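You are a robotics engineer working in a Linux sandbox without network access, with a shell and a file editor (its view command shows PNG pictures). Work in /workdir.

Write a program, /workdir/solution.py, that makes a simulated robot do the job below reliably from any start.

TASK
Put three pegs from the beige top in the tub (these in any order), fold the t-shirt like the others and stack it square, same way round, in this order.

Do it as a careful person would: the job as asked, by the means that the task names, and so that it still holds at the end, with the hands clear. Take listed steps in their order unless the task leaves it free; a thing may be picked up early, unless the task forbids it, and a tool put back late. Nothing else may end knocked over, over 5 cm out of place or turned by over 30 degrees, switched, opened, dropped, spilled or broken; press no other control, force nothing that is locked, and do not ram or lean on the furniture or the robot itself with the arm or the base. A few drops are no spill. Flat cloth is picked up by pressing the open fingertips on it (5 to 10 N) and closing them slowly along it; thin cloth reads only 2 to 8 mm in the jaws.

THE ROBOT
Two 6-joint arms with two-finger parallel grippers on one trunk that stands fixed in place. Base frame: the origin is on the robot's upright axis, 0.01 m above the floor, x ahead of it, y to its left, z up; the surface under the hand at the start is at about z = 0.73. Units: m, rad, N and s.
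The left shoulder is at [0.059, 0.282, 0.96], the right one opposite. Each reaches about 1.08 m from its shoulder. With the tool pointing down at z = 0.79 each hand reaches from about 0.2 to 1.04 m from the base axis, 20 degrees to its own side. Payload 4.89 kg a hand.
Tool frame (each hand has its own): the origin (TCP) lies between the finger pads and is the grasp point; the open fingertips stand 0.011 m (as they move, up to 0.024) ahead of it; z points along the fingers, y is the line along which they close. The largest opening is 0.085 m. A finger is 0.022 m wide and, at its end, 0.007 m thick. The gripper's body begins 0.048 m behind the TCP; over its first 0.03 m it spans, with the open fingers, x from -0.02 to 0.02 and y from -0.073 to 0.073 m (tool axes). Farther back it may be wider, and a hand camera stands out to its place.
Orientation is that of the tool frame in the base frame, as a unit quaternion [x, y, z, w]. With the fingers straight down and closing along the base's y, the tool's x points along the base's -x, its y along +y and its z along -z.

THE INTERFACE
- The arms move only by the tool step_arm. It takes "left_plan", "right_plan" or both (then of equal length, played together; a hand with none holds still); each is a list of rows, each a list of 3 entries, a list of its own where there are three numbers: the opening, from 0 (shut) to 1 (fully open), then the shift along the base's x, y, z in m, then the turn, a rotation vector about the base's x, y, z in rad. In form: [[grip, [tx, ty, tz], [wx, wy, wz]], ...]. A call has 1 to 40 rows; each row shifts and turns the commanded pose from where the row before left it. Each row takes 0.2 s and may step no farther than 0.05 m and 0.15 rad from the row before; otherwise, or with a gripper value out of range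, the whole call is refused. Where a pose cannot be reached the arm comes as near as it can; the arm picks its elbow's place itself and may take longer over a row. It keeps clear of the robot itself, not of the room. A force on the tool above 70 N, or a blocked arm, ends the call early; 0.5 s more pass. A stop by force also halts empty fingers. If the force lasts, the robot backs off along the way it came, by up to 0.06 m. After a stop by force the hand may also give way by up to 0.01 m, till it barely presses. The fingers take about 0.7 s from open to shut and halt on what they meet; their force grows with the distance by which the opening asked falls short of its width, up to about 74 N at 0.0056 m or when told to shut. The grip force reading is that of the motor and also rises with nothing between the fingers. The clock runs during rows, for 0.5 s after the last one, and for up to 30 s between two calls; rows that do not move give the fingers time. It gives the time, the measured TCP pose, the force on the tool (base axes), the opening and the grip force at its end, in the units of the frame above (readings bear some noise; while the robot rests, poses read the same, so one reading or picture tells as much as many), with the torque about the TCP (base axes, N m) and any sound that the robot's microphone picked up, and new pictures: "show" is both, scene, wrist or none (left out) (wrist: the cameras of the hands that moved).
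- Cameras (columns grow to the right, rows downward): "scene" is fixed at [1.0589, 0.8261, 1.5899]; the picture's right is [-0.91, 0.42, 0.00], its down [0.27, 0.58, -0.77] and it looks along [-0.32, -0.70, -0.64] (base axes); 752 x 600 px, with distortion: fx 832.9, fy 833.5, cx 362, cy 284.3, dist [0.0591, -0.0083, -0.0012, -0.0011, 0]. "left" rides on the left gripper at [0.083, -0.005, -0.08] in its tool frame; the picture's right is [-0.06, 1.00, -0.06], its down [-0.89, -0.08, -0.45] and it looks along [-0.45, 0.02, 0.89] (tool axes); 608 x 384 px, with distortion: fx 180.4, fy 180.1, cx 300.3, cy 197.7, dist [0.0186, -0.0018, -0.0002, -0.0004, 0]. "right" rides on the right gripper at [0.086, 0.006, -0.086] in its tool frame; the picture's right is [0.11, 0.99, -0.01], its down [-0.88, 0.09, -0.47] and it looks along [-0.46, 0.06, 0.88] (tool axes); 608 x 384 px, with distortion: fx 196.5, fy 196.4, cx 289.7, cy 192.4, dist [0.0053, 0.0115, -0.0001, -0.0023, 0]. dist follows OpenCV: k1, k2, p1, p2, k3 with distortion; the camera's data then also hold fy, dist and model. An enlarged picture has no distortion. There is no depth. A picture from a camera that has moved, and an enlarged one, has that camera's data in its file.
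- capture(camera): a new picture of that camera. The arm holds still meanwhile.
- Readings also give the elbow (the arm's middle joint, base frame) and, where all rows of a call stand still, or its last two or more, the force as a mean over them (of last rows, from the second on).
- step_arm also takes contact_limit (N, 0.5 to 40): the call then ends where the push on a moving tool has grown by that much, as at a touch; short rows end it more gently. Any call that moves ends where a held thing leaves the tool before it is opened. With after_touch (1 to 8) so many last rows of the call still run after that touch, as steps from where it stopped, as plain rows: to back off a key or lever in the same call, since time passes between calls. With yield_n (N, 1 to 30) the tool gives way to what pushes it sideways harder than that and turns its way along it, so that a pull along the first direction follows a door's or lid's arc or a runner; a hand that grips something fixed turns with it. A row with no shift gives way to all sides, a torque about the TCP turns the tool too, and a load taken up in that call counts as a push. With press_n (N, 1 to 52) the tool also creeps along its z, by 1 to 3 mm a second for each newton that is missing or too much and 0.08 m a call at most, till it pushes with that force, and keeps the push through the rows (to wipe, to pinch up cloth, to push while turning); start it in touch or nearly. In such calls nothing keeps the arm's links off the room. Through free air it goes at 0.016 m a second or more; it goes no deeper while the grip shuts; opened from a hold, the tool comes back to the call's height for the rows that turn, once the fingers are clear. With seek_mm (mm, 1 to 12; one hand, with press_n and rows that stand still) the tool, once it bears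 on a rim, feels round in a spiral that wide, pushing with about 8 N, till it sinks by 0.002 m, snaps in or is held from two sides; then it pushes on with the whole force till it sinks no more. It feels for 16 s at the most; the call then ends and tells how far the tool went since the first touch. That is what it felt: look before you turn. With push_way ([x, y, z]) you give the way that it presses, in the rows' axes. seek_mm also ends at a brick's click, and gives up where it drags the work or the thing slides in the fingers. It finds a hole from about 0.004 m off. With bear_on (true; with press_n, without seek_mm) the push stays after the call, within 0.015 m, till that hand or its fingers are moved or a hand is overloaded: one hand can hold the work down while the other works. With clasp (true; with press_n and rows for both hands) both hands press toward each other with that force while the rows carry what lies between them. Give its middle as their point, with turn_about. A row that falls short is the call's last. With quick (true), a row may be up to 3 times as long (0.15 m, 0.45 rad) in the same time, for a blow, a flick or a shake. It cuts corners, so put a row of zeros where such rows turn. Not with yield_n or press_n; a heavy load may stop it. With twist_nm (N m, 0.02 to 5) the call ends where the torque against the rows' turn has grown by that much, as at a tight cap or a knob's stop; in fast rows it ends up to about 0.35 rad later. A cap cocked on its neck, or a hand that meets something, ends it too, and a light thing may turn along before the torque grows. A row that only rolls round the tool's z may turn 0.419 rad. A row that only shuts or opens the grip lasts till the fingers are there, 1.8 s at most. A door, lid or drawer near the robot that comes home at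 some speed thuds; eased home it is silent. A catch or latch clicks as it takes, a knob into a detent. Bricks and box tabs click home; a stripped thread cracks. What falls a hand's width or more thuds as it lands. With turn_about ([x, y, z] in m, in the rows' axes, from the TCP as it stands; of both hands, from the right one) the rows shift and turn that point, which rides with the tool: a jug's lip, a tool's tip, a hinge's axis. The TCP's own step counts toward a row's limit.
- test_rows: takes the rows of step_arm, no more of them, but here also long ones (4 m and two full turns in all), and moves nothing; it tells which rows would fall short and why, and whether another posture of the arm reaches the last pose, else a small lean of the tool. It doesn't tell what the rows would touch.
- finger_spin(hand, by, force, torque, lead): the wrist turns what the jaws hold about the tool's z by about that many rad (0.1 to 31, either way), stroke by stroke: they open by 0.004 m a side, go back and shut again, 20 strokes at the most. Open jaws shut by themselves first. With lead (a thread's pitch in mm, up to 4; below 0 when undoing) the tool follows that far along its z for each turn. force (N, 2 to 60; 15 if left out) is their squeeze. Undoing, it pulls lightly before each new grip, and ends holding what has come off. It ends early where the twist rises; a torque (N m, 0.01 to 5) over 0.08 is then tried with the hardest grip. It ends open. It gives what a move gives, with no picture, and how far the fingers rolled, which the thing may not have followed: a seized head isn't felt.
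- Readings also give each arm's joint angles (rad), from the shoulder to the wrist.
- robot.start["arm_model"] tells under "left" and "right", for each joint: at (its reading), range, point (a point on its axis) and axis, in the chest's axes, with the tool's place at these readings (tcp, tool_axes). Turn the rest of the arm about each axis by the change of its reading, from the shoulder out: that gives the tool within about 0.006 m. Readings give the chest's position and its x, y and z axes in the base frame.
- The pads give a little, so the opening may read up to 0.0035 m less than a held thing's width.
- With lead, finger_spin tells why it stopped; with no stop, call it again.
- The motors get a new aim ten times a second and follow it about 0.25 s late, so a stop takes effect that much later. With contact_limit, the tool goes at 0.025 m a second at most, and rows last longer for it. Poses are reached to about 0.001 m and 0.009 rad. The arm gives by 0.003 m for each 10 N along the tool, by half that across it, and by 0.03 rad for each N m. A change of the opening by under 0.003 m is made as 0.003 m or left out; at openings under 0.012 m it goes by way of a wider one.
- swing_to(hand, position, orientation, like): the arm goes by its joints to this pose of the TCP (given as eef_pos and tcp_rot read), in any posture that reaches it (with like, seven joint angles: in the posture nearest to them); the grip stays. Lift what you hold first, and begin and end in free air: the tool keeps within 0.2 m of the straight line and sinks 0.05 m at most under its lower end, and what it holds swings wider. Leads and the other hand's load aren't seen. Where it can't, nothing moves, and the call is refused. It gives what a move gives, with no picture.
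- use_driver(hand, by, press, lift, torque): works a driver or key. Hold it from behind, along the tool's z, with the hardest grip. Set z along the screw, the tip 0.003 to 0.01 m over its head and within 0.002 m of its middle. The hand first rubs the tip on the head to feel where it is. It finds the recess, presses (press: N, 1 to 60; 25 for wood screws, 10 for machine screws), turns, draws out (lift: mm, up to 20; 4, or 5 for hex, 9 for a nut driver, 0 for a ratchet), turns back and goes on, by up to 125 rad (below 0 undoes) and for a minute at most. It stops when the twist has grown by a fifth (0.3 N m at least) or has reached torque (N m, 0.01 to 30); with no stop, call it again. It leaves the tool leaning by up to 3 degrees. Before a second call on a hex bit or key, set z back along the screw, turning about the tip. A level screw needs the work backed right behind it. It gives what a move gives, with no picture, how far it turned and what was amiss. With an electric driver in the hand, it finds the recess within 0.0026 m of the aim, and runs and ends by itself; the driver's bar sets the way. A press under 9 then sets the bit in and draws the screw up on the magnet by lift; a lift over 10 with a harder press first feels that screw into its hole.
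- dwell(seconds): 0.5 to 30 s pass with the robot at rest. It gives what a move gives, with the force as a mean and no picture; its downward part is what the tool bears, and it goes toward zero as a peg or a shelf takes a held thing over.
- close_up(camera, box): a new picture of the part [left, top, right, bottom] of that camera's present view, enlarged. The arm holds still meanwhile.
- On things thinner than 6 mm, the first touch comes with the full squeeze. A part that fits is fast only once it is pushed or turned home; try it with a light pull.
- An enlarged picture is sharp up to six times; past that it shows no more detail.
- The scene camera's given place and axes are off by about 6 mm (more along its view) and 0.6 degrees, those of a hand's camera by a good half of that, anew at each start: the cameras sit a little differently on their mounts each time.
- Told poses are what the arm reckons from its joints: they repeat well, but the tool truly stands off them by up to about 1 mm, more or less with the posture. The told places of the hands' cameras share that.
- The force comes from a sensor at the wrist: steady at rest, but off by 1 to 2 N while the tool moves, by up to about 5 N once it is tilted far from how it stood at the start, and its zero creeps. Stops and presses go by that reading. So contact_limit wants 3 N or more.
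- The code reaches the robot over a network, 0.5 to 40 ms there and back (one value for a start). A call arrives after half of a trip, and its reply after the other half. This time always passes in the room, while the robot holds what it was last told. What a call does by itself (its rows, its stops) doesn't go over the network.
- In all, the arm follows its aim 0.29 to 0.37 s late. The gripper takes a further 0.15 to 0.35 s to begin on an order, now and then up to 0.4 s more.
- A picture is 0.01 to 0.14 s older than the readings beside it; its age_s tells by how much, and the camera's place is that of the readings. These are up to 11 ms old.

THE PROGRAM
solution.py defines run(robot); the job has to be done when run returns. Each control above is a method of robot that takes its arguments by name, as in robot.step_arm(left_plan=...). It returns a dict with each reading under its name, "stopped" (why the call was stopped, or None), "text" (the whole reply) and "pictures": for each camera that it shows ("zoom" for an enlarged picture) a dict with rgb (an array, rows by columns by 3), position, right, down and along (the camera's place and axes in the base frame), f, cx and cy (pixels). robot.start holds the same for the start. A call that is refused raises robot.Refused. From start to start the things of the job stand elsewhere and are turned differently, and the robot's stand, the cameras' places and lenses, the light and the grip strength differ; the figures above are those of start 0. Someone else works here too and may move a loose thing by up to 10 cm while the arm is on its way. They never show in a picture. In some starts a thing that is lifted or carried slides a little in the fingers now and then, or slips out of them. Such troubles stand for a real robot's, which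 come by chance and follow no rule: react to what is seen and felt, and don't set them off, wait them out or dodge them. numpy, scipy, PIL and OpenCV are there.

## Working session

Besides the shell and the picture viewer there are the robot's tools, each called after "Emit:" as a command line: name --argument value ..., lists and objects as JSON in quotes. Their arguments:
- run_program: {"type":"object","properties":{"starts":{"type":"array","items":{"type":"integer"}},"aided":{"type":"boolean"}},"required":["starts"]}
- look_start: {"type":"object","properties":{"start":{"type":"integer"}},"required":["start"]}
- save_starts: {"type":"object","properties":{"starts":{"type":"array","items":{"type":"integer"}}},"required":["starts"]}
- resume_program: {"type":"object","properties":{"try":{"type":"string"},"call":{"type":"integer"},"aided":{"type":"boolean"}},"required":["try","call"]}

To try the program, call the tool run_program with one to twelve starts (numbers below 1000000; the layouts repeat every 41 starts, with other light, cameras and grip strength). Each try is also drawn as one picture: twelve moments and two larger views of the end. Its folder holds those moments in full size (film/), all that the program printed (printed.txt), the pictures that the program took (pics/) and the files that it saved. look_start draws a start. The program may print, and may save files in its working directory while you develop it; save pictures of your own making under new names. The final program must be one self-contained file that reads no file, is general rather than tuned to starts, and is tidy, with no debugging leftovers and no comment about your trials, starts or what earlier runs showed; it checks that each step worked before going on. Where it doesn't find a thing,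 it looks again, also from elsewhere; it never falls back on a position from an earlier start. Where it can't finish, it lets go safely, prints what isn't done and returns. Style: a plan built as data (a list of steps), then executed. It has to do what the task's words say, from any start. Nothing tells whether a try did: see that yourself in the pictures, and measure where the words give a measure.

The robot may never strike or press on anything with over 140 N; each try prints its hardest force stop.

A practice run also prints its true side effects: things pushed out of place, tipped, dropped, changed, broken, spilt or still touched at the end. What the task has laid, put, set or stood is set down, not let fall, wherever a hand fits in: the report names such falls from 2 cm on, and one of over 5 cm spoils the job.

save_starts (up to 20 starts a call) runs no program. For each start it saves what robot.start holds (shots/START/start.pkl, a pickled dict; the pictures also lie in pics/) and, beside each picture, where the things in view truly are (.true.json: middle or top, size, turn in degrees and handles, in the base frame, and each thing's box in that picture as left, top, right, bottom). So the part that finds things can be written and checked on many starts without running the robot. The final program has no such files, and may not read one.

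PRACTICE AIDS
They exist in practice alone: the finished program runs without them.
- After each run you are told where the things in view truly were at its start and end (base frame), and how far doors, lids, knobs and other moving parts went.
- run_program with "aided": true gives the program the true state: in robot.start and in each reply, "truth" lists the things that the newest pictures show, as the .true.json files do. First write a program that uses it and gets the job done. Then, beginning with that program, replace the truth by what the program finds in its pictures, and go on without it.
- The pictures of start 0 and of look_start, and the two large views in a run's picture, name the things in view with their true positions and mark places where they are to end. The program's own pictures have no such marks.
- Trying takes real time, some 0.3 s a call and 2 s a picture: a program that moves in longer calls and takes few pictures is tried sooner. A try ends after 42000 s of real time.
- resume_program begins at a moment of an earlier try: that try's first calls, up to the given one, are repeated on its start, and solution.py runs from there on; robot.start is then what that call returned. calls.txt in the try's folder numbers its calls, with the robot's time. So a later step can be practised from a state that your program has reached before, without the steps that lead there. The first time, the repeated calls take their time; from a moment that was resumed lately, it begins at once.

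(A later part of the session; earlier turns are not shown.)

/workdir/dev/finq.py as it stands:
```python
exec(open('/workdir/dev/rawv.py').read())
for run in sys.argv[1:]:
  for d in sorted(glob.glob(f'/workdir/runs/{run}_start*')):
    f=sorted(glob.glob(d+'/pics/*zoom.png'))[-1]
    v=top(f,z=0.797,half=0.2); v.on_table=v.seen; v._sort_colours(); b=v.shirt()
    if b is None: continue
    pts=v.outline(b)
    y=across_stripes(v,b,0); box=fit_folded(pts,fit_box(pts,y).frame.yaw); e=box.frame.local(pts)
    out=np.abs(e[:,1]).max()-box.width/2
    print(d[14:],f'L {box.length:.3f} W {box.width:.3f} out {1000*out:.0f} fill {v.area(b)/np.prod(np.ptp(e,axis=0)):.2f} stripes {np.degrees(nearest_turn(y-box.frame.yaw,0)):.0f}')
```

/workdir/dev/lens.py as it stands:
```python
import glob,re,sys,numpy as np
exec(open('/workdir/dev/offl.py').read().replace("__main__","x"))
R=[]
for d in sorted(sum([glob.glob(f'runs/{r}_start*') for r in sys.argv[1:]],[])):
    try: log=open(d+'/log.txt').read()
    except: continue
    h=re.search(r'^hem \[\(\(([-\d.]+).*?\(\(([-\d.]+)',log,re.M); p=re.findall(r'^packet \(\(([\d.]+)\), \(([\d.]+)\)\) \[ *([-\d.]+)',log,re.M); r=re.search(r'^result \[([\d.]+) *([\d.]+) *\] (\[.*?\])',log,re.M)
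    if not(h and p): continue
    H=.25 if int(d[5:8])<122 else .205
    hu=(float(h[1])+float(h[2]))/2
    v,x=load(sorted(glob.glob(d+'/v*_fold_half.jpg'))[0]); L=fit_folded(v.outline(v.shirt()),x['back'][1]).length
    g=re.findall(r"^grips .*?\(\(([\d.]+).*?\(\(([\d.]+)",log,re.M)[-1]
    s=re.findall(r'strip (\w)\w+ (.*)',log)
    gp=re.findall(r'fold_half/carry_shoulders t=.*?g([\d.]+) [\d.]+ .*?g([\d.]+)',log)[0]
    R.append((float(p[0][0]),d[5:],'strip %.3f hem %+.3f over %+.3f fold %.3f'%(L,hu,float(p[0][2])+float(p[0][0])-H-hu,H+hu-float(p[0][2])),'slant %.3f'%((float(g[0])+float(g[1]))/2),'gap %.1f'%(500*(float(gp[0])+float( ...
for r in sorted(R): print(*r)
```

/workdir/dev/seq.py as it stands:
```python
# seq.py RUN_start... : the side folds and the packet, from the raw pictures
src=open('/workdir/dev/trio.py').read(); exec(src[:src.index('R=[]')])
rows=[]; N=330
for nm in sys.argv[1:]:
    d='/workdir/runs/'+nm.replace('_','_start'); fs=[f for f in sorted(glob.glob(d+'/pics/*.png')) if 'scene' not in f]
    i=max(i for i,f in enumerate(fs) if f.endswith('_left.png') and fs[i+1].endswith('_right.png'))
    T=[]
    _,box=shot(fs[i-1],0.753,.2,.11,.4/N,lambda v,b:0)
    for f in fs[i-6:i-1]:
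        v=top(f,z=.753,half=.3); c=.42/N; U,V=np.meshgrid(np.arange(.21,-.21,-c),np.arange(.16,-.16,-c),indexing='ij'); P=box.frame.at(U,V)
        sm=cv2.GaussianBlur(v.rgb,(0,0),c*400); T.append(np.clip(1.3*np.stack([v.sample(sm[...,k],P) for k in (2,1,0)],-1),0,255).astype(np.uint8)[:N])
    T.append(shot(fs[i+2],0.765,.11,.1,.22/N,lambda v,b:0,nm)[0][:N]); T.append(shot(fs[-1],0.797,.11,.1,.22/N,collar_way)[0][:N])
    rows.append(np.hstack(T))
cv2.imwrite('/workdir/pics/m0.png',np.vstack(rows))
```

Emit:
run_program --starts '[1066,1069,1070,1071,1076,1077,150,106,114,42,152,1074]'

```text
start 1066: the program ran to its end; ended at 392 s after 196 calls; force stops 0; side effects: none; picture: runs/134_start1066/film.png
truly, at the start (base frame, m): peg middle [0.776, 0.042, 0.735], turned -116.0 degrees; shirt tub top [0.884, 0.151, 0.734], turned -90.0 degrees; peg middle [0.737, 0.163, 0.735], turned -94.0 degrees; peg middle [0.778, 0.177, 0.735], turned -81.0 degrees; striped t-shirt middle [0.854, -0.139, 0.734], its own corners (two of the hem, then the upper outer ends) [[0.663, -0.027, 0.732], [0.698, -0.294, 0.734], [0.979, -0.326, 0.733], [0.835, -0.015, 0.744]], the middle of its top edge [1.008, -0.107, 0.732], 96% lying open; tub middle [0.884, 0.151, 0.746], turned -90.0 degrees; folded blue t-shirt middle [0.847, -0.452, 0.759]
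truly, at the end (base frame, m): peg middle [0.908, 0.15, 0.739], turned -90.0 degrees; shirt tub top [0.884, 0.151, 0.734], turned -90.0 degrees; peg middle [0.889, 0.15, 0.739], turned -91.0 degrees; peg middle [0.863, 0.151, 0.739], turned -90.0 degrees; striped t-shirt middle [0.838, -0.453, 0.785], its own corners (two of the hem, then the upper outer ends) [[0.941, -0.452, 0.773], [0.879, -0.508, 0.787], [0.801, -0.512, 0.77], [0.826, -0.479, 0.801]], the middle of its top edge [0.904, -0.513, 0.784], 25% lying open
Stopped: the shirt does not lie square on the pile. Not done: make sure that it lies square.

start 1069: the program ran to its end; ended at 434 s after 218 calls; force stops 0; side effects: none; picture: runs/134_start1069/film.png
truly, at the start (base frame, m): peg middle [0.805, 0.069, 0.738], turned -79.0 degrees; shirt tub top [0.87, 0.18, 0.737], turned -91.0 degrees; peg middle [0.769, 0.222, 0.738], turned -72.0 degrees; peg middle [0.749, 0.043, 0.738], turned -133.0 degrees; striped t-shirt middle [0.901, -0.111, 0.737], its own corners (two of the hem, then the upper outer ends) [[0.702, -0.01, 0.736], [0.749, -0.275, 0.737], [1.031, -0.28, 0.735], [0.961, 0.096, 0.736]], the middle of its top edge [1.056, -0.104, 0.735], 99% lying open; tub middle [0.87, 0.18, 0.748], turned -91.0 degrees
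truly, at the end (base frame, m): peg middle [0.898, 0.178, 0.742], turned -90.0 degrees; shirt tub top [0.871, 0.179, 0.737], turned -91.0 degrees; peg middle [0.877, 0.176, 0.742], turned -90.0 degrees; peg middle [0.851, 0.178, 0.742], turned -90.0 degrees; striped t-shirt middle [0.815, -0.429, 0.788], its own corners (two of the hem, then the upper outer ends) [[0.879, -0.422, 0.778], [0.891, -0.455, 0.78], [0.812, -0.48, 0.782], [0.835, -0.43, 0.789]], the middle of its top edge [0.903, -0.442, 0.793], 25% lying open
The shirt is stacked, its edges within 5 mm of the pile's.

start 1070: the program ran to its end; ended at 397 s after 206 calls; force stops 0; side effects: none; picture: runs/134_start1070/film.png
truly, at the start (base frame, m): peg middle [0.778, -0.106, 0.741], turned -124.0 degrees; shirt tub top [0.91, -0.012, 0.74], turned -104.0 degrees; peg middle [0.726, -0.025, 0.741], turned -90.0 degrees; peg middle [0.803, 0.015, 0.741], turned -74.0 degrees; striped t-shirt middle [0.829, -0.284, 0.741], its own corners (two of the hem, then the upper outer ends) [[0.661, -0.148, 0.738], [0.645, -0.418, 0.741], [0.941, -0.431, 0.737], [0.937, -0.096, 0.739]], the middle of its top edge [0.927, -0.251, 0.747], 90% lying open; folded blue t-shirt middle [0.683, -0.616, 0.765]; folded green t-shirt middle [0.691, -0.618, 0.745]; tub middle [0.91, -0.012, 0.753], turned -104.0 degrees
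truly, at the end (base frame, m): peg middle [0.933, -0.018, 0.745], turned -103.0 degrees; shirt tub top [0.91, -0.012, 0.74], turned -104.0 degrees; peg middle [0.915, -0.013, 0.745], turned -104.0 degrees; peg middle [0.889, -0.006, 0.745], turned -104.0 degrees; striped t-shirt middle [0.691, -0.612, 0.792], its own corners (two of the hem, then the upper outer ends) [[0.746, -0.546, 0.779], [0.754, -0.586, 0.776], [0.788, -0.609, 0.761], [0.705, -0.643, 0.801]], the middle of its top edge [0.756, -0.582, 0.805], 24% lying open; folded blue t-shirt middle [0.682, -0.616, 0.764]; folded green t-shirt middle [0.691, -0.618, 0.745]
The shirt is stacked, its edges within 11 mm of the pile's.

start 1071: the program ran to its end; ended at 376 s after 186 calls; force stops 0; side effects: none; picture: runs/134_start1071/film.png
truly, at the start (base frame, m): peg middle [0.754, 0.026, 0.755], turned -99.0 degrees; shirt tub top [0.874, 0.124, 0.754], turned -97.0 degrees; peg middle [0.705, 0.074, 0.755], turned -79.0 degrees; peg middle [0.769, 0.179, 0.755], turned -67.0 degrees; striped t-shirt middle [0.848, -0.172, 0.752], its own corners (two of the hem, then the upper outer ends) [[0.663, -0.054, 0.762], [0.672, -0.313, 0.755], [0.945, -0.377, 0.753], [0.926, 0.041, 0.752]], the middle of its top edge [1.008, -0.164, 0.752], 100% lying open; folded blue t-shirt middle [0.746, -0.5, 0.779]; folded green t-shirt middle [0.747, -0.508, 0.759]; tub middle [0.874, 0.124, 0.766], turned -97.0 degrees
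truly, at the end (base frame, m): peg middle [0.899, 0.117, 0.759], turned -97.0 degrees; shirt tub top [0.874, 0.124, 0.754], turned -97.0 degrees; peg middle [0.877, 0.119, 0.759], turned -96.0 degrees; peg middle [0.853, 0.123, 0.759], turned -96.0 degrees; striped t-shirt middle [0.744, -0.492, 0.804], its own corners (two of the hem, then the upper outer ends) [[0.812, -0.519, 0.802], [0.789, -0.569, 0.799], [0.781, -0.473, 0.806], [0.723, -0.529, 0.802]], the middle of its top edge [0.81, -0.549, 0.795], 27% lying open; folded blue t-shirt middle [0.746, -0.5, 0.778]; folded green t-shirt middle [0.747, -0.508, 0.759]
The shirt is stacked, its edges within 9 mm of the pile's.

start 1076: the program ran to its end; ended at 310 s after 159 calls; force stops 0; side effects: none; picture: runs/134_start1076/film.png
truly, at the start (base frame, m): peg middle [0.801, 0.039, 0.75], turned -108.0 degrees; shirt tub top [0.868, 0.173, 0.75], turned -89.0 degrees; peg middle [0.767, 0.197, 0.75], turned -81.0 degrees; peg middle [0.742, 0.03, 0.75], turned -131.0 degrees; striped t-shirt middle [0.865, -0.137, 0.748], its own corners (two of the hem, then the upper outer ends) [[0.668, -0.029, 0.748], [0.709, -0.295, 0.748], [0.966, -0.33, 0.752], [0.927, 0.081, 0.748]], the middle of its top edge [1.022, -0.119, 0.747], 100% lying open; folded blue t-shirt middle [0.768, -0.394, 0.775]; folded green t-shirt middle [0.774, -0.4, 0.755]
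truly, at the end (base frame, m): peg middle [0.892, 0.175, 0.754], turned -88.0 degrees; shirt tub top [0.868, 0.173, 0.75], turned -89.0 degrees; peg middle [0.873, 0.173, 0.754], turned -89.0 degrees; peg middle [0.847, 0.174, 0.754], turned -90.0 degrees; striped t-shirt middle [0.764, -0.392, 0.802], its own corners (two of the hem, then the upper outer ends) [[0.855, -0.376, 0.8], [0.842, -0.422, 0.797], [0.789, -0.432, 0.794], [0.768, -0.426, 0.808]], the middle of its top edge [0.845, -0.397, 0.811], 27% lying open; folded blue t-shirt middle [0.762, -0.393, 0.774]; folded green t-shirt middle [0.772, -0.4, 0.755]
The shirt is stacked, its edges within 7 mm of the pile's.

start 1077: the program ran to its end; ended at 326 s after 173 calls; force stops 0; side effects: none; picture: runs/134_start1077/film.png
truly, at the start (base frame, m): peg middle [0.734, 0.114, 0.748], turned -103.0 degrees; shirt tub top [0.901, 0.085, 0.747], turned -87.0 degrees; peg middle [0.759, -0.045, 0.748], turned -139.0 degrees; peg middle [0.773, 0.147, 0.748], turned -57.0 degrees; striped t-shirt middle [0.848, -0.224, 0.747], its own corners (two of the hem, then the upper outer ends) [[0.674, -0.08, 0.745], [0.672, -0.349, 0.746], [0.942, -0.424, 0.746], [0.833, -0.16, 0.76]], the middle of its top edge [1.013, -0.215, 0.745], 93% lying open; folded blue t-shirt middle [0.84, -0.575, 0.772]; tub middle [0.901, 0.085, 0.758], turned -87.0 degrees; folded green t-shirt middle [0.838, -0.583, 0.753]
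truly, at the end (base frame, m): peg middle [0.923, 0.088, 0.752], turned -87.0 degrees; shirt tub top [0.901, 0.086, 0.747], turned -87.0 degrees; peg middle [0.905, 0.082, 0.752], turned -87.0 degrees; peg middle [0.881, 0.08, 0.752], turned -87.0 degrees; striped t-shirt middle [0.838, -0.568, 0.798], its own corners (two of the hem, then the upper outer ends) [[0.892, -0.619, 0.793], [0.868, -0.654, 0.798], [0.878, -0.561, 0.795], [0.811, -0.602, 0.804]], the middle of its top edge [0.881, -0.641, 0.803], 27% lying open
The shirt is stacked, its edges within 8 mm of the pile's.

start 150: the program ran to its end; ended at 351 s after 185 calls; force stops 0; side effects: none; picture: runs/134_start150/film.png
truly, at the start (base frame, m): peg middle [0.758, 0.255, 0.743], turned -106.0 degrees; shirt tub top [0.869, 0.221, 0.743], turned -80.0 degrees; peg middle [0.773, 0.149, 0.743], turned -85.0 degrees; peg middle [0.682, 0.186, 0.743], turned -62.0 degrees; striped t-shirt middle [0.866, -0.079, 0.741], its own corners (two of the hem, then the upper outer ends) [[0.665, 0.026, 0.741], [0.707, -0.24, 0.743], [0.985, -0.272, 0.742], [0.92, 0.141, 0.742]], the middle of its top edge [1.025, -0.054, 0.74], 100% lying open; tub middle [0.869, 0.221, 0.755], turned -80.0 degrees
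truly, at the end (base frame, m): peg middle [0.895, 0.221, 0.747], turned -80.0 degrees; shirt tub top [0.869, 0.221, 0.743], turned -80.0 degrees; peg middle [0.875, 0.216, 0.747], turned -80.0 degrees; peg middle [0.85, 0.212, 0.747], turned -79.0 degrees; striped t-shirt middle [0.926, -0.394, 0.794], its own corners (two of the hem, then the upper outer ends) [[0.994, -0.42, 0.788], [0.972, -0.447, 0.791], [0.957, -0.395, 0.78], [0.918, -0.437, 0.8]], the middle of its top edge [0.994, -0.44, 0.78], 26% lying open
The shirt is stacked, its edges within 12 mm of the pile's.

start 106: the program ran to its end; ended at 363 s after 188 calls; force stops 0; side effects: none; picture: runs/134_start106/film.png
truly, at the start (base frame, m): peg middle [0.757, 0.19, 0.744], turned -67.0 degrees; shirt tub top [0.844, 0.218, 0.742], turned -89.0 degrees; peg middle [0.735, 0.288, 0.744], turned -66.0 degrees; peg middle [0.767, 0.096, 0.744], turned -64.0 degrees; striped t-shirt middle [0.861, -0.074, 0.741], its own corners (two of the hem, then the upper outer ends) [[0.66, 0.03, 0.74], [0.702, -0.235, 0.743], [0.98, -0.267, 0.742], [0.915, 0.146, 0.742]], the middle of its top edge [1.02, -0.049, 0.74], 100% lying open; tub middle [0.844, 0.218, 0.754], turned -89.0 degrees
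truly, at the end (base frame, m): peg middle [0.87, 0.216, 0.748], turned -90.0 degrees; shirt tub top [0.844, 0.218, 0.742], turned -89.0 degrees; peg middle [0.849, 0.216, 0.748], turned -89.0 degrees; peg middle [0.824, 0.216, 0.748], turned -90.0 degrees; striped t-shirt middle [0.829, -0.431, 0.794], its own corners (two of the hem, then the upper outer ends) [[0.832, -0.348, 0.783], [0.867, -0.379, 0.784], [0.868, -0.419, 0.792], [0.859, -0.441, 0.801]], the middle of its top edge [0.853, -0.358, 0.781], 24% lying open
The shirt is stacked, its edges within 16 mm of the pile's.

start 114: the program ran to its end; ended at 380 s after 194 calls; force stops 0; side effects: none; picture: runs/134_start114/film.png
truly, at the start (base frame, m): peg middle [0.774, 0.022, 0.747], turned -84.0 degrees; shirt tub top [0.872, 0.072, 0.746], turned -97.0 degrees; peg middle [0.762, 0.131, 0.747], turned -63.0 degrees; peg middle [0.727, 0.018, 0.747], turned -89.0 degrees; striped t-shirt middle [0.855, -0.224, 0.746], its own corners (two of the hem, then the upper outer ends) [[0.662, -0.121, 0.749], [0.754, -0.303, 0.766], [0.943, -0.428, 0.743], [0.925, -0.011, 0.745]], the middle of its top edge [1.008, -0.217, 0.743], 93% lying open; folded blue t-shirt middle [0.806, -0.535, 0.771]; folded green t-shirt middle [0.802, -0.542, 0.751]; tub middle [0.872, 0.072, 0.758], turned -97.0 degrees
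truly, at the end (base frame, m): peg middle [0.896, 0.068, 0.751], turned -97.0 degrees; shirt tub top [0.873, 0.072, 0.746], turned -97.0 degrees; peg middle [0.876, 0.072, 0.751], turned -97.0 degrees; peg middle [0.852, 0.073, 0.751], turned -97.0 degrees; striped t-shirt middle [0.807, -0.525, 0.798], its own corners (two of the hem, then the upper outer ends) [[0.864, -0.609, 0.793], [0.808, -0.606, 0.79], [0.838, -0.55, 0.791], [0.759, -0.544, 0.798]], the middle of its top edge [0.834, -0.603, 0.806], 26% lying open
The shirt is stacked, its edges within 4 mm of the pile's.

start 42: the program ran to its end; ended at 466 s after 222 calls; force stops 0; side effects: none; picture: runs/134_start42/film.png
truly, at the start (base frame, m): peg middle [0.682, 0.183, 0.748], turned -42.0 degrees; shirt tub top [0.828, 0.361, 0.747], turned -75.0 degrees; peg middle [0.771, 0.233, 0.748], turned -76.0 degrees; peg middle [0.699, 0.381, 0.748], turned -93.0 degrees; striped t-shirt middle [0.891, 0.082, 0.747], its own corners (two of the hem, then the upper outer ends) [[0.677, 0.133, 0.745], [0.783, -0.115, 0.747], [1.058, -0.053, 0.745], [0.909, 0.291, 0.745]], the middle of its top edge [1.016, 0.164, 0.745], 97% lying open; folded blue t-shirt middle [0.857, -0.198, 0.772]; folded green t-shirt middle [0.864, -0.202, 0.753]; tub middle [0.828, 0.361, 0.758], turned -75.0 degrees
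truly, at the end (base frame, m): peg middle [0.853, 0.364, 0.752], turned -75.0 degrees; shirt tub top [0.829, 0.362, 0.747], turned -75.0 degrees; peg middle [0.833, 0.36, 0.752], turned -75.0 degrees; peg middle [0.809, 0.354, 0.752], turned -76.0 degrees; striped t-shirt middle [0.859, -0.195, 0.799], its own corners (two of the hem, then the upper outer ends) [[0.914, -0.164, 0.795], [0.928, -0.208, 0.794], [0.89, -0.233, 0.791], [0.876, -0.217, 0.811]], the middle of its top edge [0.948, -0.182, 0.798], 25% lying open
The shirt is stacked, its edges within 16 mm of the pile's.

start 152: the program ran to its end; ended at 413 s after 200 calls; force stops 0; side effects: none; picture: runs/134_start152/film.png
truly, at the start (base frame, m): peg middle [0.669, 0.288, 0.751], turned -49.0 degrees; shirt tub top [0.835, 0.269, 0.749], turned -77.0 degrees; peg middle [0.701, 0.318, 0.751], turned -67.0 degrees; peg middle [0.744, 0.233, 0.751], turned -101.0 degrees; striped t-shirt middle [0.854, -0.032, 0.748], its own corners (two of the hem, then the upper outer ends) [[0.766, 0.03, 0.762], [0.697, -0.194, 0.75], [0.978, -0.22, 0.748], [0.894, 0.189, 0.747]], the middle of its top edge [1.009, 0.0, 0.747], 100% lying open; tub middle [0.835, 0.269, 0.762], turned -77.0 degrees; folded blue t-shirt middle [0.798, -0.372, 0.774]; folded green t-shirt middle [0.806, -0.371, 0.755]
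truly, at the end (base frame, m): peg middle [0.859, 0.274, 0.755], turned -78.0 degrees; shirt tub top [0.835, 0.269, 0.749], turned -77.0 degrees; peg middle [0.838, 0.27, 0.755], turned -79.0 degrees; peg middle [0.816, 0.263, 0.755], turned -78.0 degrees; striped t-shirt middle [0.805, -0.37, 0.798], its own corners (two of the hem, then the upper outer ends) [[0.806, -0.282, 0.795], [0.874, -0.324, 0.785], [0.928, -0.364, 0.756], [0.821, -0.379, 0.809]], the middle of its top edge [0.85, -0.309, 0.796], 28% lying open; folded blue t-shirt middle [0.798, -0.373, 0.774]; folded green t-shirt middle [0.806, -0.371, 0.755]
The shirt is stacked, its edges within 21 mm of the pile's.

start 1074: the program ran to its end; ended at 455 s after 209 calls; force stops 0; side effects: none; picture: runs/134_start1074/film.png
truly, at the start (base frame, m): peg middle [0.672, 0.221, 0.755], turned -74.0 degrees; shirt tub top [0.817, 0.378, 0.754], turned -71.0 degrees; peg middle [0.714, 0.409, 0.755], turned -82.0 degrees; peg middle [0.744, 0.278, 0.755], turned -116.0 degrees; striped t-shirt middle [0.88, 0.078, 0.753], its own corners (two of the hem, then the upper outer ends) [[0.667, 0.154, 0.751], [0.749, -0.103, 0.754], [1.03, -0.089, 0.752], [0.866, 0.228, 0.779]], the middle of its top edge [1.031, 0.133, 0.751], 100% lying open; tub middle [0.817, 0.378, 0.766], turned -71.0 degrees; folded blue t-shirt middle [0.881, -0.269, 0.779]; folded green t-shirt middle [0.889, -0.266, 0.759]
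truly, at the end (base frame, m): peg middle [0.842, 0.383, 0.759], turned -71.0 degrees; shirt tub top [0.818, 0.378, 0.754], turned -71.0 degrees; peg middle [0.821, 0.378, 0.759], turned -71.0 degrees; peg middle [0.797, 0.372, 0.759], turned -71.0 degrees; striped t-shirt middle [0.874, -0.28, 0.805], its own corners (two of the hem, then the upper outer ends) [[0.878, -0.164, 0.797], [0.918, -0.232, 0.797], [0.856, -0.242, 0.803], [0.911, -0.304, 0.807]], the middle of its top edge [0.91, -0.204, 0.816], 26% lying open
The shirt is stacked, its edges within 11 mm of the pile's.
```

```bash
cd /workdir && rm -f pics/m0.png; python3 dev/trio.py 3 134; python3 dev/lens.py 134; python3 dev/finq.py 134; grep -H "^offset" runs/134_*/log.txt
```

```text
0.1641 134_start106 strip 0.342 hem -0.020 over +0.031 fold 0.134 slant 0.003 gap 4.2 123 0.176 [16. -6. -1. -5.]
0.165 134_start114 strip 0.365 hem +0.012 over +0.016 fold 0.149 slant 0.002 gap 4.6 89 0.167 [ 0. -2.  2.  4.]
0.1667 134_start1069 strip 0.343 hem -0.011 over +0.028 fold 0.139 slant 0.003 gap 3.1 125 0.165 [ 0. -4. -5.  1.]
0.1702 134_start1076 strip 0.360 hem +0.010 over +0.012 fold 0.158 slant 0.006 gap 3.4 84 0.169 [-4.  3.  7.  4.]
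0.1715 134_start1070 strip 0.341 hem -0.020 over +0.028 fold 0.144 slant 0.004 gap 4.0 113 0.179 [-11.   8.   7.  -3.]
0.1726 134_start1077 strip 0.360 hem -0.003 over +0.025 fold 0.148 slant 0.004 gap 3.2 129 0.173 [-3.  8.  4.  4.]
0.1734 134_start1074 strip 0.347 hem -0.010 over +0.037 fold 0.136 slant 0.001 gap 3.4 107 0.183 [11.  4. -4.  5.]
0.174 134_start150 strip 0.352 hem -0.017 over +0.026 fold 0.148 slant 0.002 gap 3.6 99 0.186 [12.  7. -3.  3.]
0.1742 134_start1066 strip 0.336 hem -0.018 over +0.036 fold 0.138 slant 0.002 gap 3.2 105 0.181 [11.  6.  8. -1.]
0.1764 134_start152 strip 0.343 hem -0.011 over +0.028 fold 0.148 slant 0.000 gap 4.8 137 0.199 [ 5. 10. 21. -1.]
0.177 134_start1071 strip 0.356 hem -0.021 over +0.033 fold 0.144 slant 0.001 gap 3.0 125 0.184 [ 8.  9. -1.  3.]
0.1809 134_start42 strip 0.341 hem -0.015 over +0.038 fold 0.143 slant 0.002 gap 4.0 101 0.187 [ 3. 16. -1.  1.]
134_start106 L 0.178 W 0.143 out 3 fill 0.85 stripes 0
134_start1066 L 0.174 W 0.132 out 3 fill 0.84 stripes -3
134_start1069 L 0.165 W 0.143 out 2 fill 0.90 stripes -2
134_start1070 L 0.175 W 0.130 out 8 fill 0.76 stripes 11
134_start1071 L 0.188 W 0.150 out 3 fill 0.86 stripes 3
134_start1074 L 0.184 W 0.148 out 3 fill 0.82 stripes 5
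134_start1076 L 0.171 W 0.159 out 3 fill 0.88 stripes 3
134_start1077 L 0.174 W 0.158 out 2 fill 0.90 stripes 3
134_start114 L 0.168 W 0.151 out 4 fill 0.89 stripes 4
134_start150 L 0.183 W 0.145 out 3 fill 0.86 stripes 2
134_start152 L 0.199 W 0.151 out 13 fill 0.71 stripes 19
134_start42 L 0.191 W 0.145 out 8 fill 0.81 stripes 2
runs/134_start106/log.txt:offset 0.0127
runs/134_start1066/log.txt:offset 0.0150
runs/134_start1069/log.txt:offset 0.0107
runs/134_start1070/log.txt:offset 0.0125
runs/134_start1071/log.txt:offset 0.0023
runs/134_start1074/log.txt:offset 0.0088
runs/134_start1076/log.txt:offset -0.0054
runs/134_start1077/log.txt:offset -0.0022
runs/134_start114/log.txt:offset -0.0061
runs/134_start150/log.txt:offset 0.0052
runs/134_start152/log.txt:offset 0.0105
runs/134_start42/log.txt:offset 0.0146
```

View /workdir/pics/m0.png

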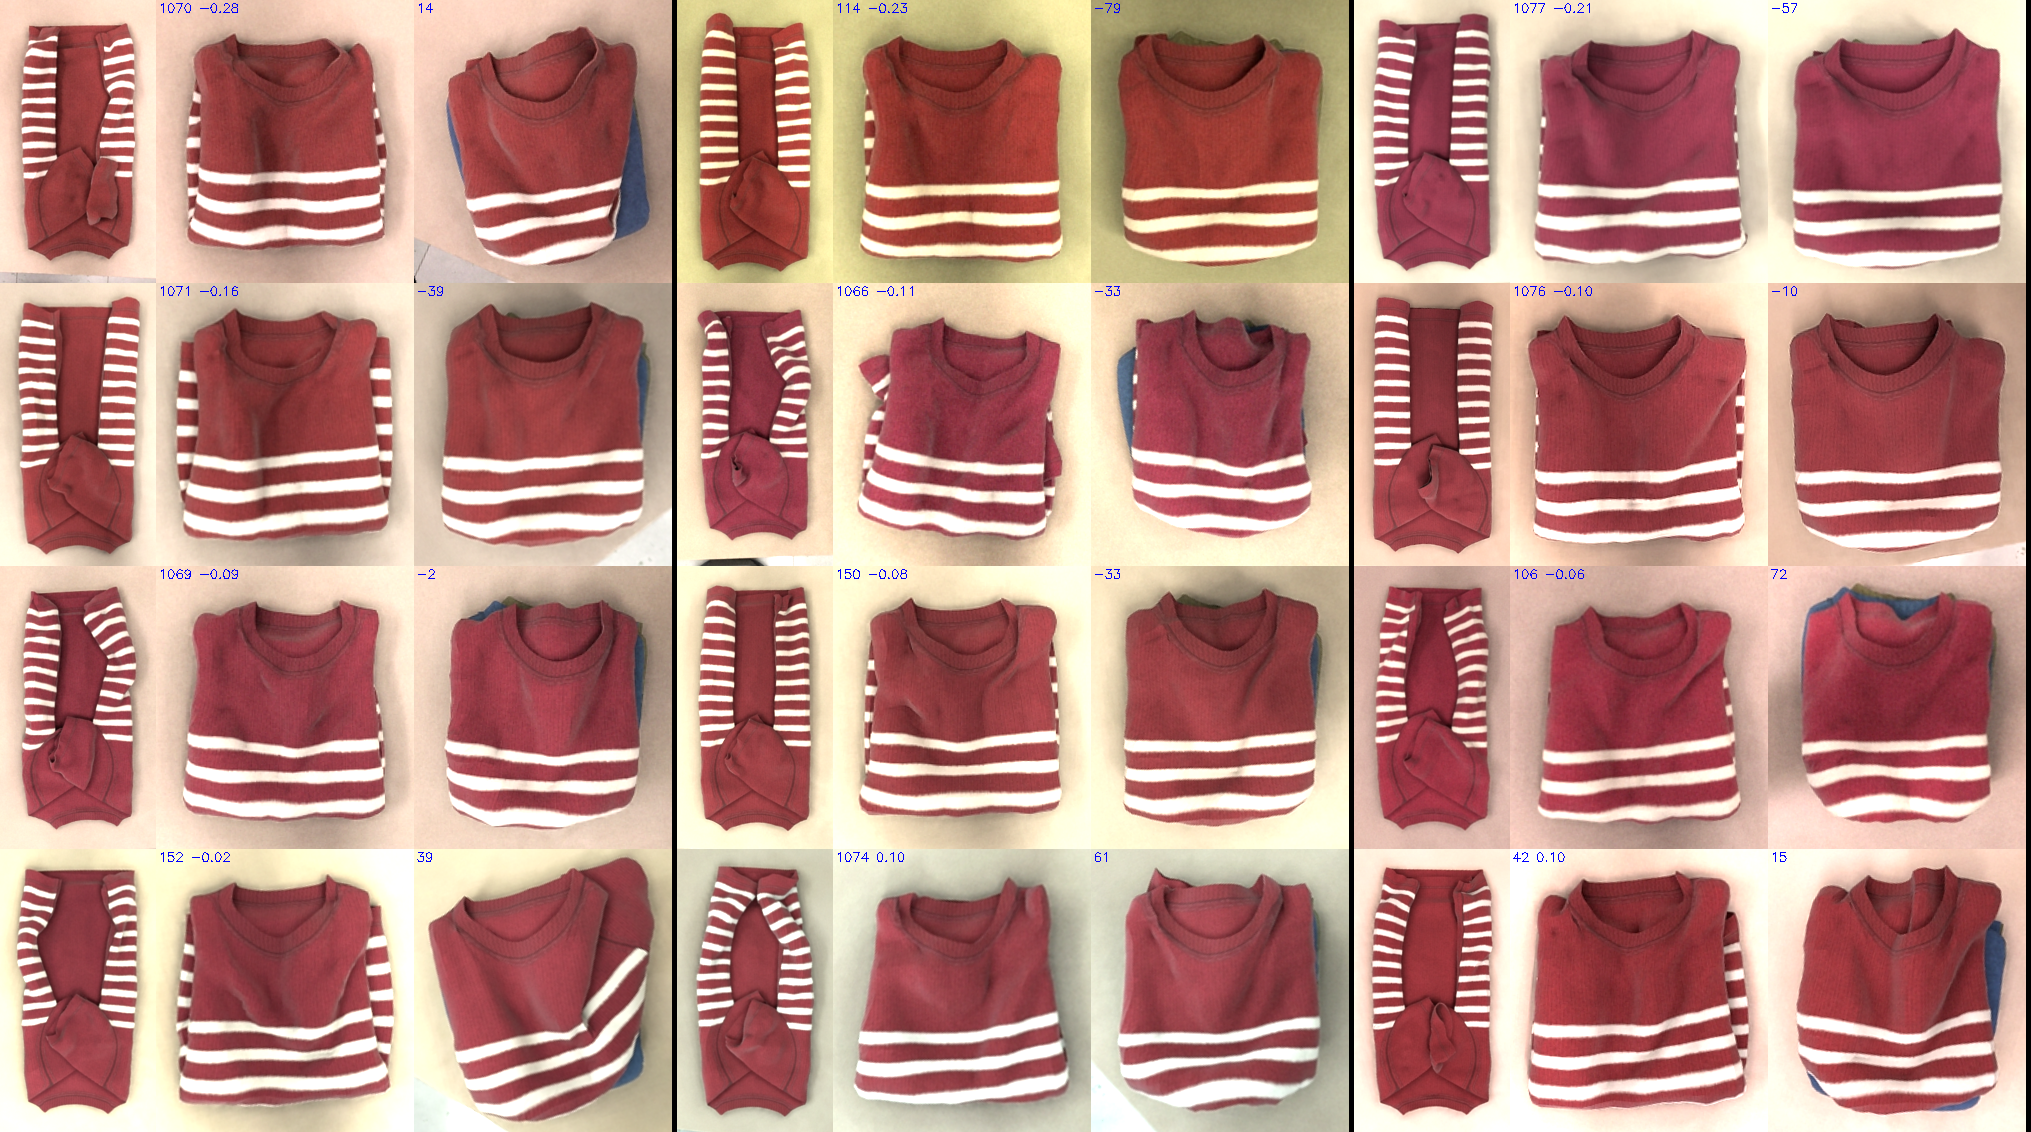

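```bash
cd /workdir && rm -f pics/m0.png; python3 dev/seq.py 134_152 134_1070 134_1066 134_1074; for s in 152 1070 1066 42; do echo == $s; grep -E "^(choice|packet|result|grips|hem \[|strip|cuff|turn_in)" runs/134_start$s/log.txt | cut -c1-160; grep "stack/" runs/134_start$s/log.txt | cut -c1-200 | tail -8; done
```

```text
== 152
cuff 1 [0.1613 0.1536]
cuff 1 [0.2122 0.1955]
cuff -1 [0.1566 0.1512]
cuff -1 [0.1768 0.1712]
cuff -1 [0.2160 0.1998 ]
turn_in right [ 0.1  -0.05] [0.  0.8]
strip sleeve_fold [[-102, 76], [-208, 80], [-125, 73], [-124, 108], [-121, 137]]
turn_in left [ 0.24 -0.05] [0.77 0.29]
strip hem_fold [[-104, 75], [-207, 81], [-124, 80], [-122, 88], [-118, 82]]
turn_in right [-0.    0.05] [ 0.04 -0.79]
strip sleeve_fold [[-74, 69], [-76, 77], [-78, 76], [-91, 88], [-112, 83]]
turn_in right [0.46 0.05] [ 0.71 -0.42]
strip hem_fold [[-75, 68], [-77, 76], [-79, 75], [-76, 89], [-68, 84]]
grips {'left': ((0.0), (0.0608)), 'right': ((0.0005), (-0.0589))}
hem [((-0.0120), (0.0858)), ((-0.0107), (-0.0715))]
packet ((0.1764), (0.1610)) [0.0454 0.0087] 0.0321
packet ((0.1730), (0.1631)) [-0.0384  0.0098 ] -0.0044
choice ((-0.15), 0.12, 0.8) 0.0384
result [0.199 0.15 ] [ 5. 10. 21. -1.] -0.2 pile [0.169 0.153]
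[185] stack/take_packet/slide t=369.2 w=1087 | r [0.7581, -0.0267, 0.7709] F[-0.3, -0.6, 1.6] g0.0708 1.2 stopped in row 11 (right hand): the force on the tool changed by as much as was asked; the com
[186] stack/take_packet/slide t=372.3 w=1120 | r [0.6677, -0.0432, 0.8303] F[-0.2, -0.3, -0.6] g0.0704 0.0 
[187] stack/take_packet/look_at_packet/find/look t=375.4 w=1122 | r [0.6834, 0.0238, 1.0405] F[0.2, -0.7, -0.3] g0.0704 0.1 
[190] stack/take_packet t=382.9 w=1127 | r [0.5537, -0.0472, 0.7577] F[1.8, -2.4, -2.9] g0.0852 0.1 
[191] stack/take_packet t=385.6 w=1137 | r [0.6209, -0.0485, 0.7948] F[2.2, -2.2, -2.2] g0.0852 0.0 
[192] stack/take_packet t=388.0 w=1166 | r [0.6073, -0.048, 0.7631] F[2.0, -2.0, -2.2] g0.02 0.0 
[193] stack/take_packet t=389.9 w=1193 | r [0.6073, -0.048, 0.7631] F[1.9, -2.2, -2.0] g0.0048 34.6 
[198] check_stack/find/look t=407.4 w=1427 | r [0.7603, -0.4277, 1.0778] F[-0.3, 0.0, -0.6] g0.0504 0.1 
== 1070
cuff 1 [0.1639 0.1551]
cuff 1 [0.2135 0.1955 ]
cuff -1 [0.1572 0.1475]
turn_in right [-0.   -0.05] [0.  0.8]
strip sleeve_fold [[-90, 77], [-164, 80], [-130, 73], [-130, 93], [-125, 113]]
turn_in right [ 0.26 -0.05] [0.  0.8]
strip hem_fold [[-92, 77], [-162, 80], [-128, 80], [-126, 81], [-120, 67]]
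turn_in right [0.   0.05] [-0.  -0.8]
strip sleeve_fold [[-71, 75], [-75, 79], [-75, 80], [-106, 81], [-119, 64]]
turn_in right [0.   0.05] [ 0.19 -0.75]
strip hem_fold [[-70, 74], [-75, 79], [-76, 82], [-74, 84], [-73, 73]]
grips {'left': ((0.0018), (0.0618)), 'right': ((0.0065), (-0.0615))}
hem [((-0.0203), (0.0740)), ((-0.0189), (-0.0754))]
packet ((0.1715), (0.1522)) [0.0415 0.0240] -0.0116
packet ((0.1546), (0.1527)) [-0.0285  0.0218] 0.0367
choice ((-0.3), 0.12, 0.8) 0.0394
result [0.179 0.132] [-11.   8.   7.  -3.] -0.23 pile [0.168 0.152]
[190] stack/take_packet/slide t=359.6 w=1220 | r [0.7389, -0.2647, 0.7632] F[0.7, -1.2, 1.9] g0.0705 0.8 stopped in row 11 (right hand): the force on the tool changed by as much as was asked; the comm
[191] stack/take_packet/slide t=362.6 w=1255 | r [0.6522, -0.2491, 0.8232] F[0.0, -0.9, -0.1] g0.0699 0.0 
[192] stack/take_packet/look_at_packet/find/look t=364.3 w=1256 | r [0.7312, -0.2553, 0.9944] F[0.4, -0.5, 0.1] g0.0699 0.0 
[196] stack/take_packet t=370.7 w=1261 | r [0.5436, -0.2168, 0.7468] F[0.5, -1.1, 1.5] g0.0853 0.1 
[197] stack/take_packet t=373.3 w=1271 | r [0.6027, -0.2441, 0.7846] F[0.8, -0.9, 1.2] g0.0853 0.3 
[198] stack/take_packet t=375.8 w=1295 | r [0.5919, -0.2385, 0.7528] F[1.3, -0.9, 1.6] g0.0197 0.1 
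[199] stack/take_packet t=378.1 w=1326 | r [0.5918, -0.2386, 0.7529] F[1.0, -0.7, 1.5] g0.0041 42.5 
[204] check_stack/find/look t=393.8 w=1527 | r [0.7103, -0.6835, 1.0341] F[0.2, -0.9, -0.2] g0.05 0.1 
== 1066
cuff 1 [0.1546 0.1469]
cuff 1 [0.1780 0.1662]
cuff 1 [0.2083 0.1895]
cuff -1 [0.1658 0.1576]
cuff -1 [0.1788 0.1725]
cuff -1 [0.2160 0.1968]
turn_in right [ 0.   -0.05] [0.  0.8]
strip sleeve_fold [[-107, 76], [-211, 80], [-134, 81], [-133, 88], [-135, 105]]
turn_in right [ 0.7  -0.05] [0.18 0.8 ]
strip hem_fold [[-111, 77], [-213, 79], [-134, 76], [-135, 70], [-136, 58]]
turn_in right [-0.    0.05] [-0.  -0.8]
strip sleeve_fold [[-69, 74], [-73, 79], [-72, 75], [-105, 70], [-114, 54]]
turn_in right [0.18 0.05] [ 0.52 -0.63]
strip hem_fold [[-68, 74], [-72, 79], [-72, 78], [-81, 76], [-74, 67]]
grips {'left': ((0.0047), (0.0582)), 'right': ((0.0), (-0.0617))}
hem [((-0.0159), (0.0701)), ((-0.0191), (-0.0729))]
packet ((0.1742), (0.1539)) [0.0492 0.0278 ] 0.0396
packet ((0.1687), (0.1553)) [-0.0378  0.0218] 0.0801
choice ((-0.15), 0.12, 0.44) 0.0378
result [0.181 0.137] [11.  6.  8. -1.] -0.16 pile [0.169 0.151]
[180] stack/take_packet/slide t=352.6 w=1083 | r [0.7718, -0.1131, 0.7575] F[1.4, -0.2, 1.7] g0.07 0.1 stopped in row 10 (right hand): the force on the tool changed by as much as was asked; the comman
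[181] stack/take_packet/slide t=355.6 w=1115 | r [0.6764, -0.1195, 0.8172] F[0.9, 0.1, -0.4] g0.07 0.0 
[182] stack/take_packet/look_at_packet/find/look t=357.3 w=1116 | r [0.755, -0.1086, 0.961] F[0.4, 0.4, -0.5] g0.07 0.0 
[186] stack/take_packet t=363.1 w=1120 | r [0.5624, -0.1218, 0.7426] F[0.3, 5.5, 3.3] g0.0852 0.1 
[187] stack/take_packet t=365.7 w=1128 | r [0.6284, -0.125, 0.7796] F[-0.2, 5.3, 2.7] g0.0852 0.1 
[188] stack/take_packet t=368.2 w=1154 | r [0.6149, -0.1249, 0.7472] F[0.4, 5.9, 2.9] g0.0192 0.0 
[189] stack/take_packet t=370.2 w=1183 | r [0.615, -0.125, 0.7472] F[0.4, 6.1, 3.4] g0.0044 61.4 
[194] check_stack/find/look t=387.1 w=1441 | r [0.819, -0.5171, 1.0002] F[1.2, 0.1, -0.3] g0.0504 0.0 
== 42
cuff 1 [0.1470 0.1428 ]
cuff 1 [0.1660 0.1568]
cuff -1 [0.1600 0.1520]
cuff -1 [0.2117 0.1920]
turn_in left [-0.   -0.05] [0.11 0.72]
strip sleeve_fold [[-112, 79], [-207, 82], [-130, 82], [-132, 88], [-130, 101]]
turn_in left [ 0.28 -0.05] [0.68 0.46]
strip hem_fold [[-109, 79], [-209, 83], [-127, 82], [-129, 79], [-127, 65]]
turn_in left [0.2  0.05] [-0.  -0.8]
strip sleeve_fold [[-72, 79], [-75, 83], [-74, 82], [-100, 78], [-124, 63]]
turn_in left [ 1.01 -0.11] [ 0.11 -0.81]
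strip hem_fold [[-74, 77], [-77, 81], [-77, 79], [-84, 78], [-81, 64]]
grips {'left': ((0.0022), (0.0623)), 'right': ((0.0017), (-0.0648))}
hem [((-0.0111), (0.0563)), ((-0.0190), (-0.0924))]
packet ((0.1809), (0.1582)) [ 0.0470  -0.0020] -0.1514
packet ((0.1776), (0.1579)) [-0.0406  0.0117] -0.1425
choice ((0.0), 0.12, 0.44) 0.0406
result [0.187 0.14 ] [ 3. 16. -1.  1.] 0.1 pile [0.171 0.153]
[207] stack/take_packet/slide t=426.4 w=1299 | l [0.6937, 0.0673, 0.8286] F[0.7, -0.3, -0.4] g0.0704 0.0 
[208] stack/take_packet/look_at_packet/find/look t=429.9 w=1302 | l [0.5009, 0.46, 1.0834] F[0.1, -0.4, -0.4] g0.0704 0.0 
[209] stack/take_packet/look_at_packet/find/look t=434.2 w=1304 | r [0.6906, 0.0007, 1.0377] F[-0.2, 0.0, -0.7] g0.0295 0.1 
[212] stack/take_packet t=437.9 w=1307 | r [0.5767, 0.0572, 0.7564] F[-1.8, 1.4, -2.4] g0.0851 0.1 
[213] stack/take_packet t=440.6 w=1318 | r [0.6468, 0.064, 0.7926] F[-2.4, 0.9, -2.4] g0.0851 0.1 
[214] stack/take_packet t=443.1 w=1344 | r [0.6339, 0.0625, 0.76] F[-0.6, 0.9, 0.4] g0.02 0.1 
[215] stack/take_packet t=445.4 w=1374 | r [0.6338, 0.0625, 0.7595] F[-1.2, 0.8, -1.7] g0.0043 29.4 
[220] check_stack/find/look t=462.0 w=1557 | r [0.8491, -0.2627, 1.072] F[1.4, -0.6, -1.6] g0.0504 0.1 
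```

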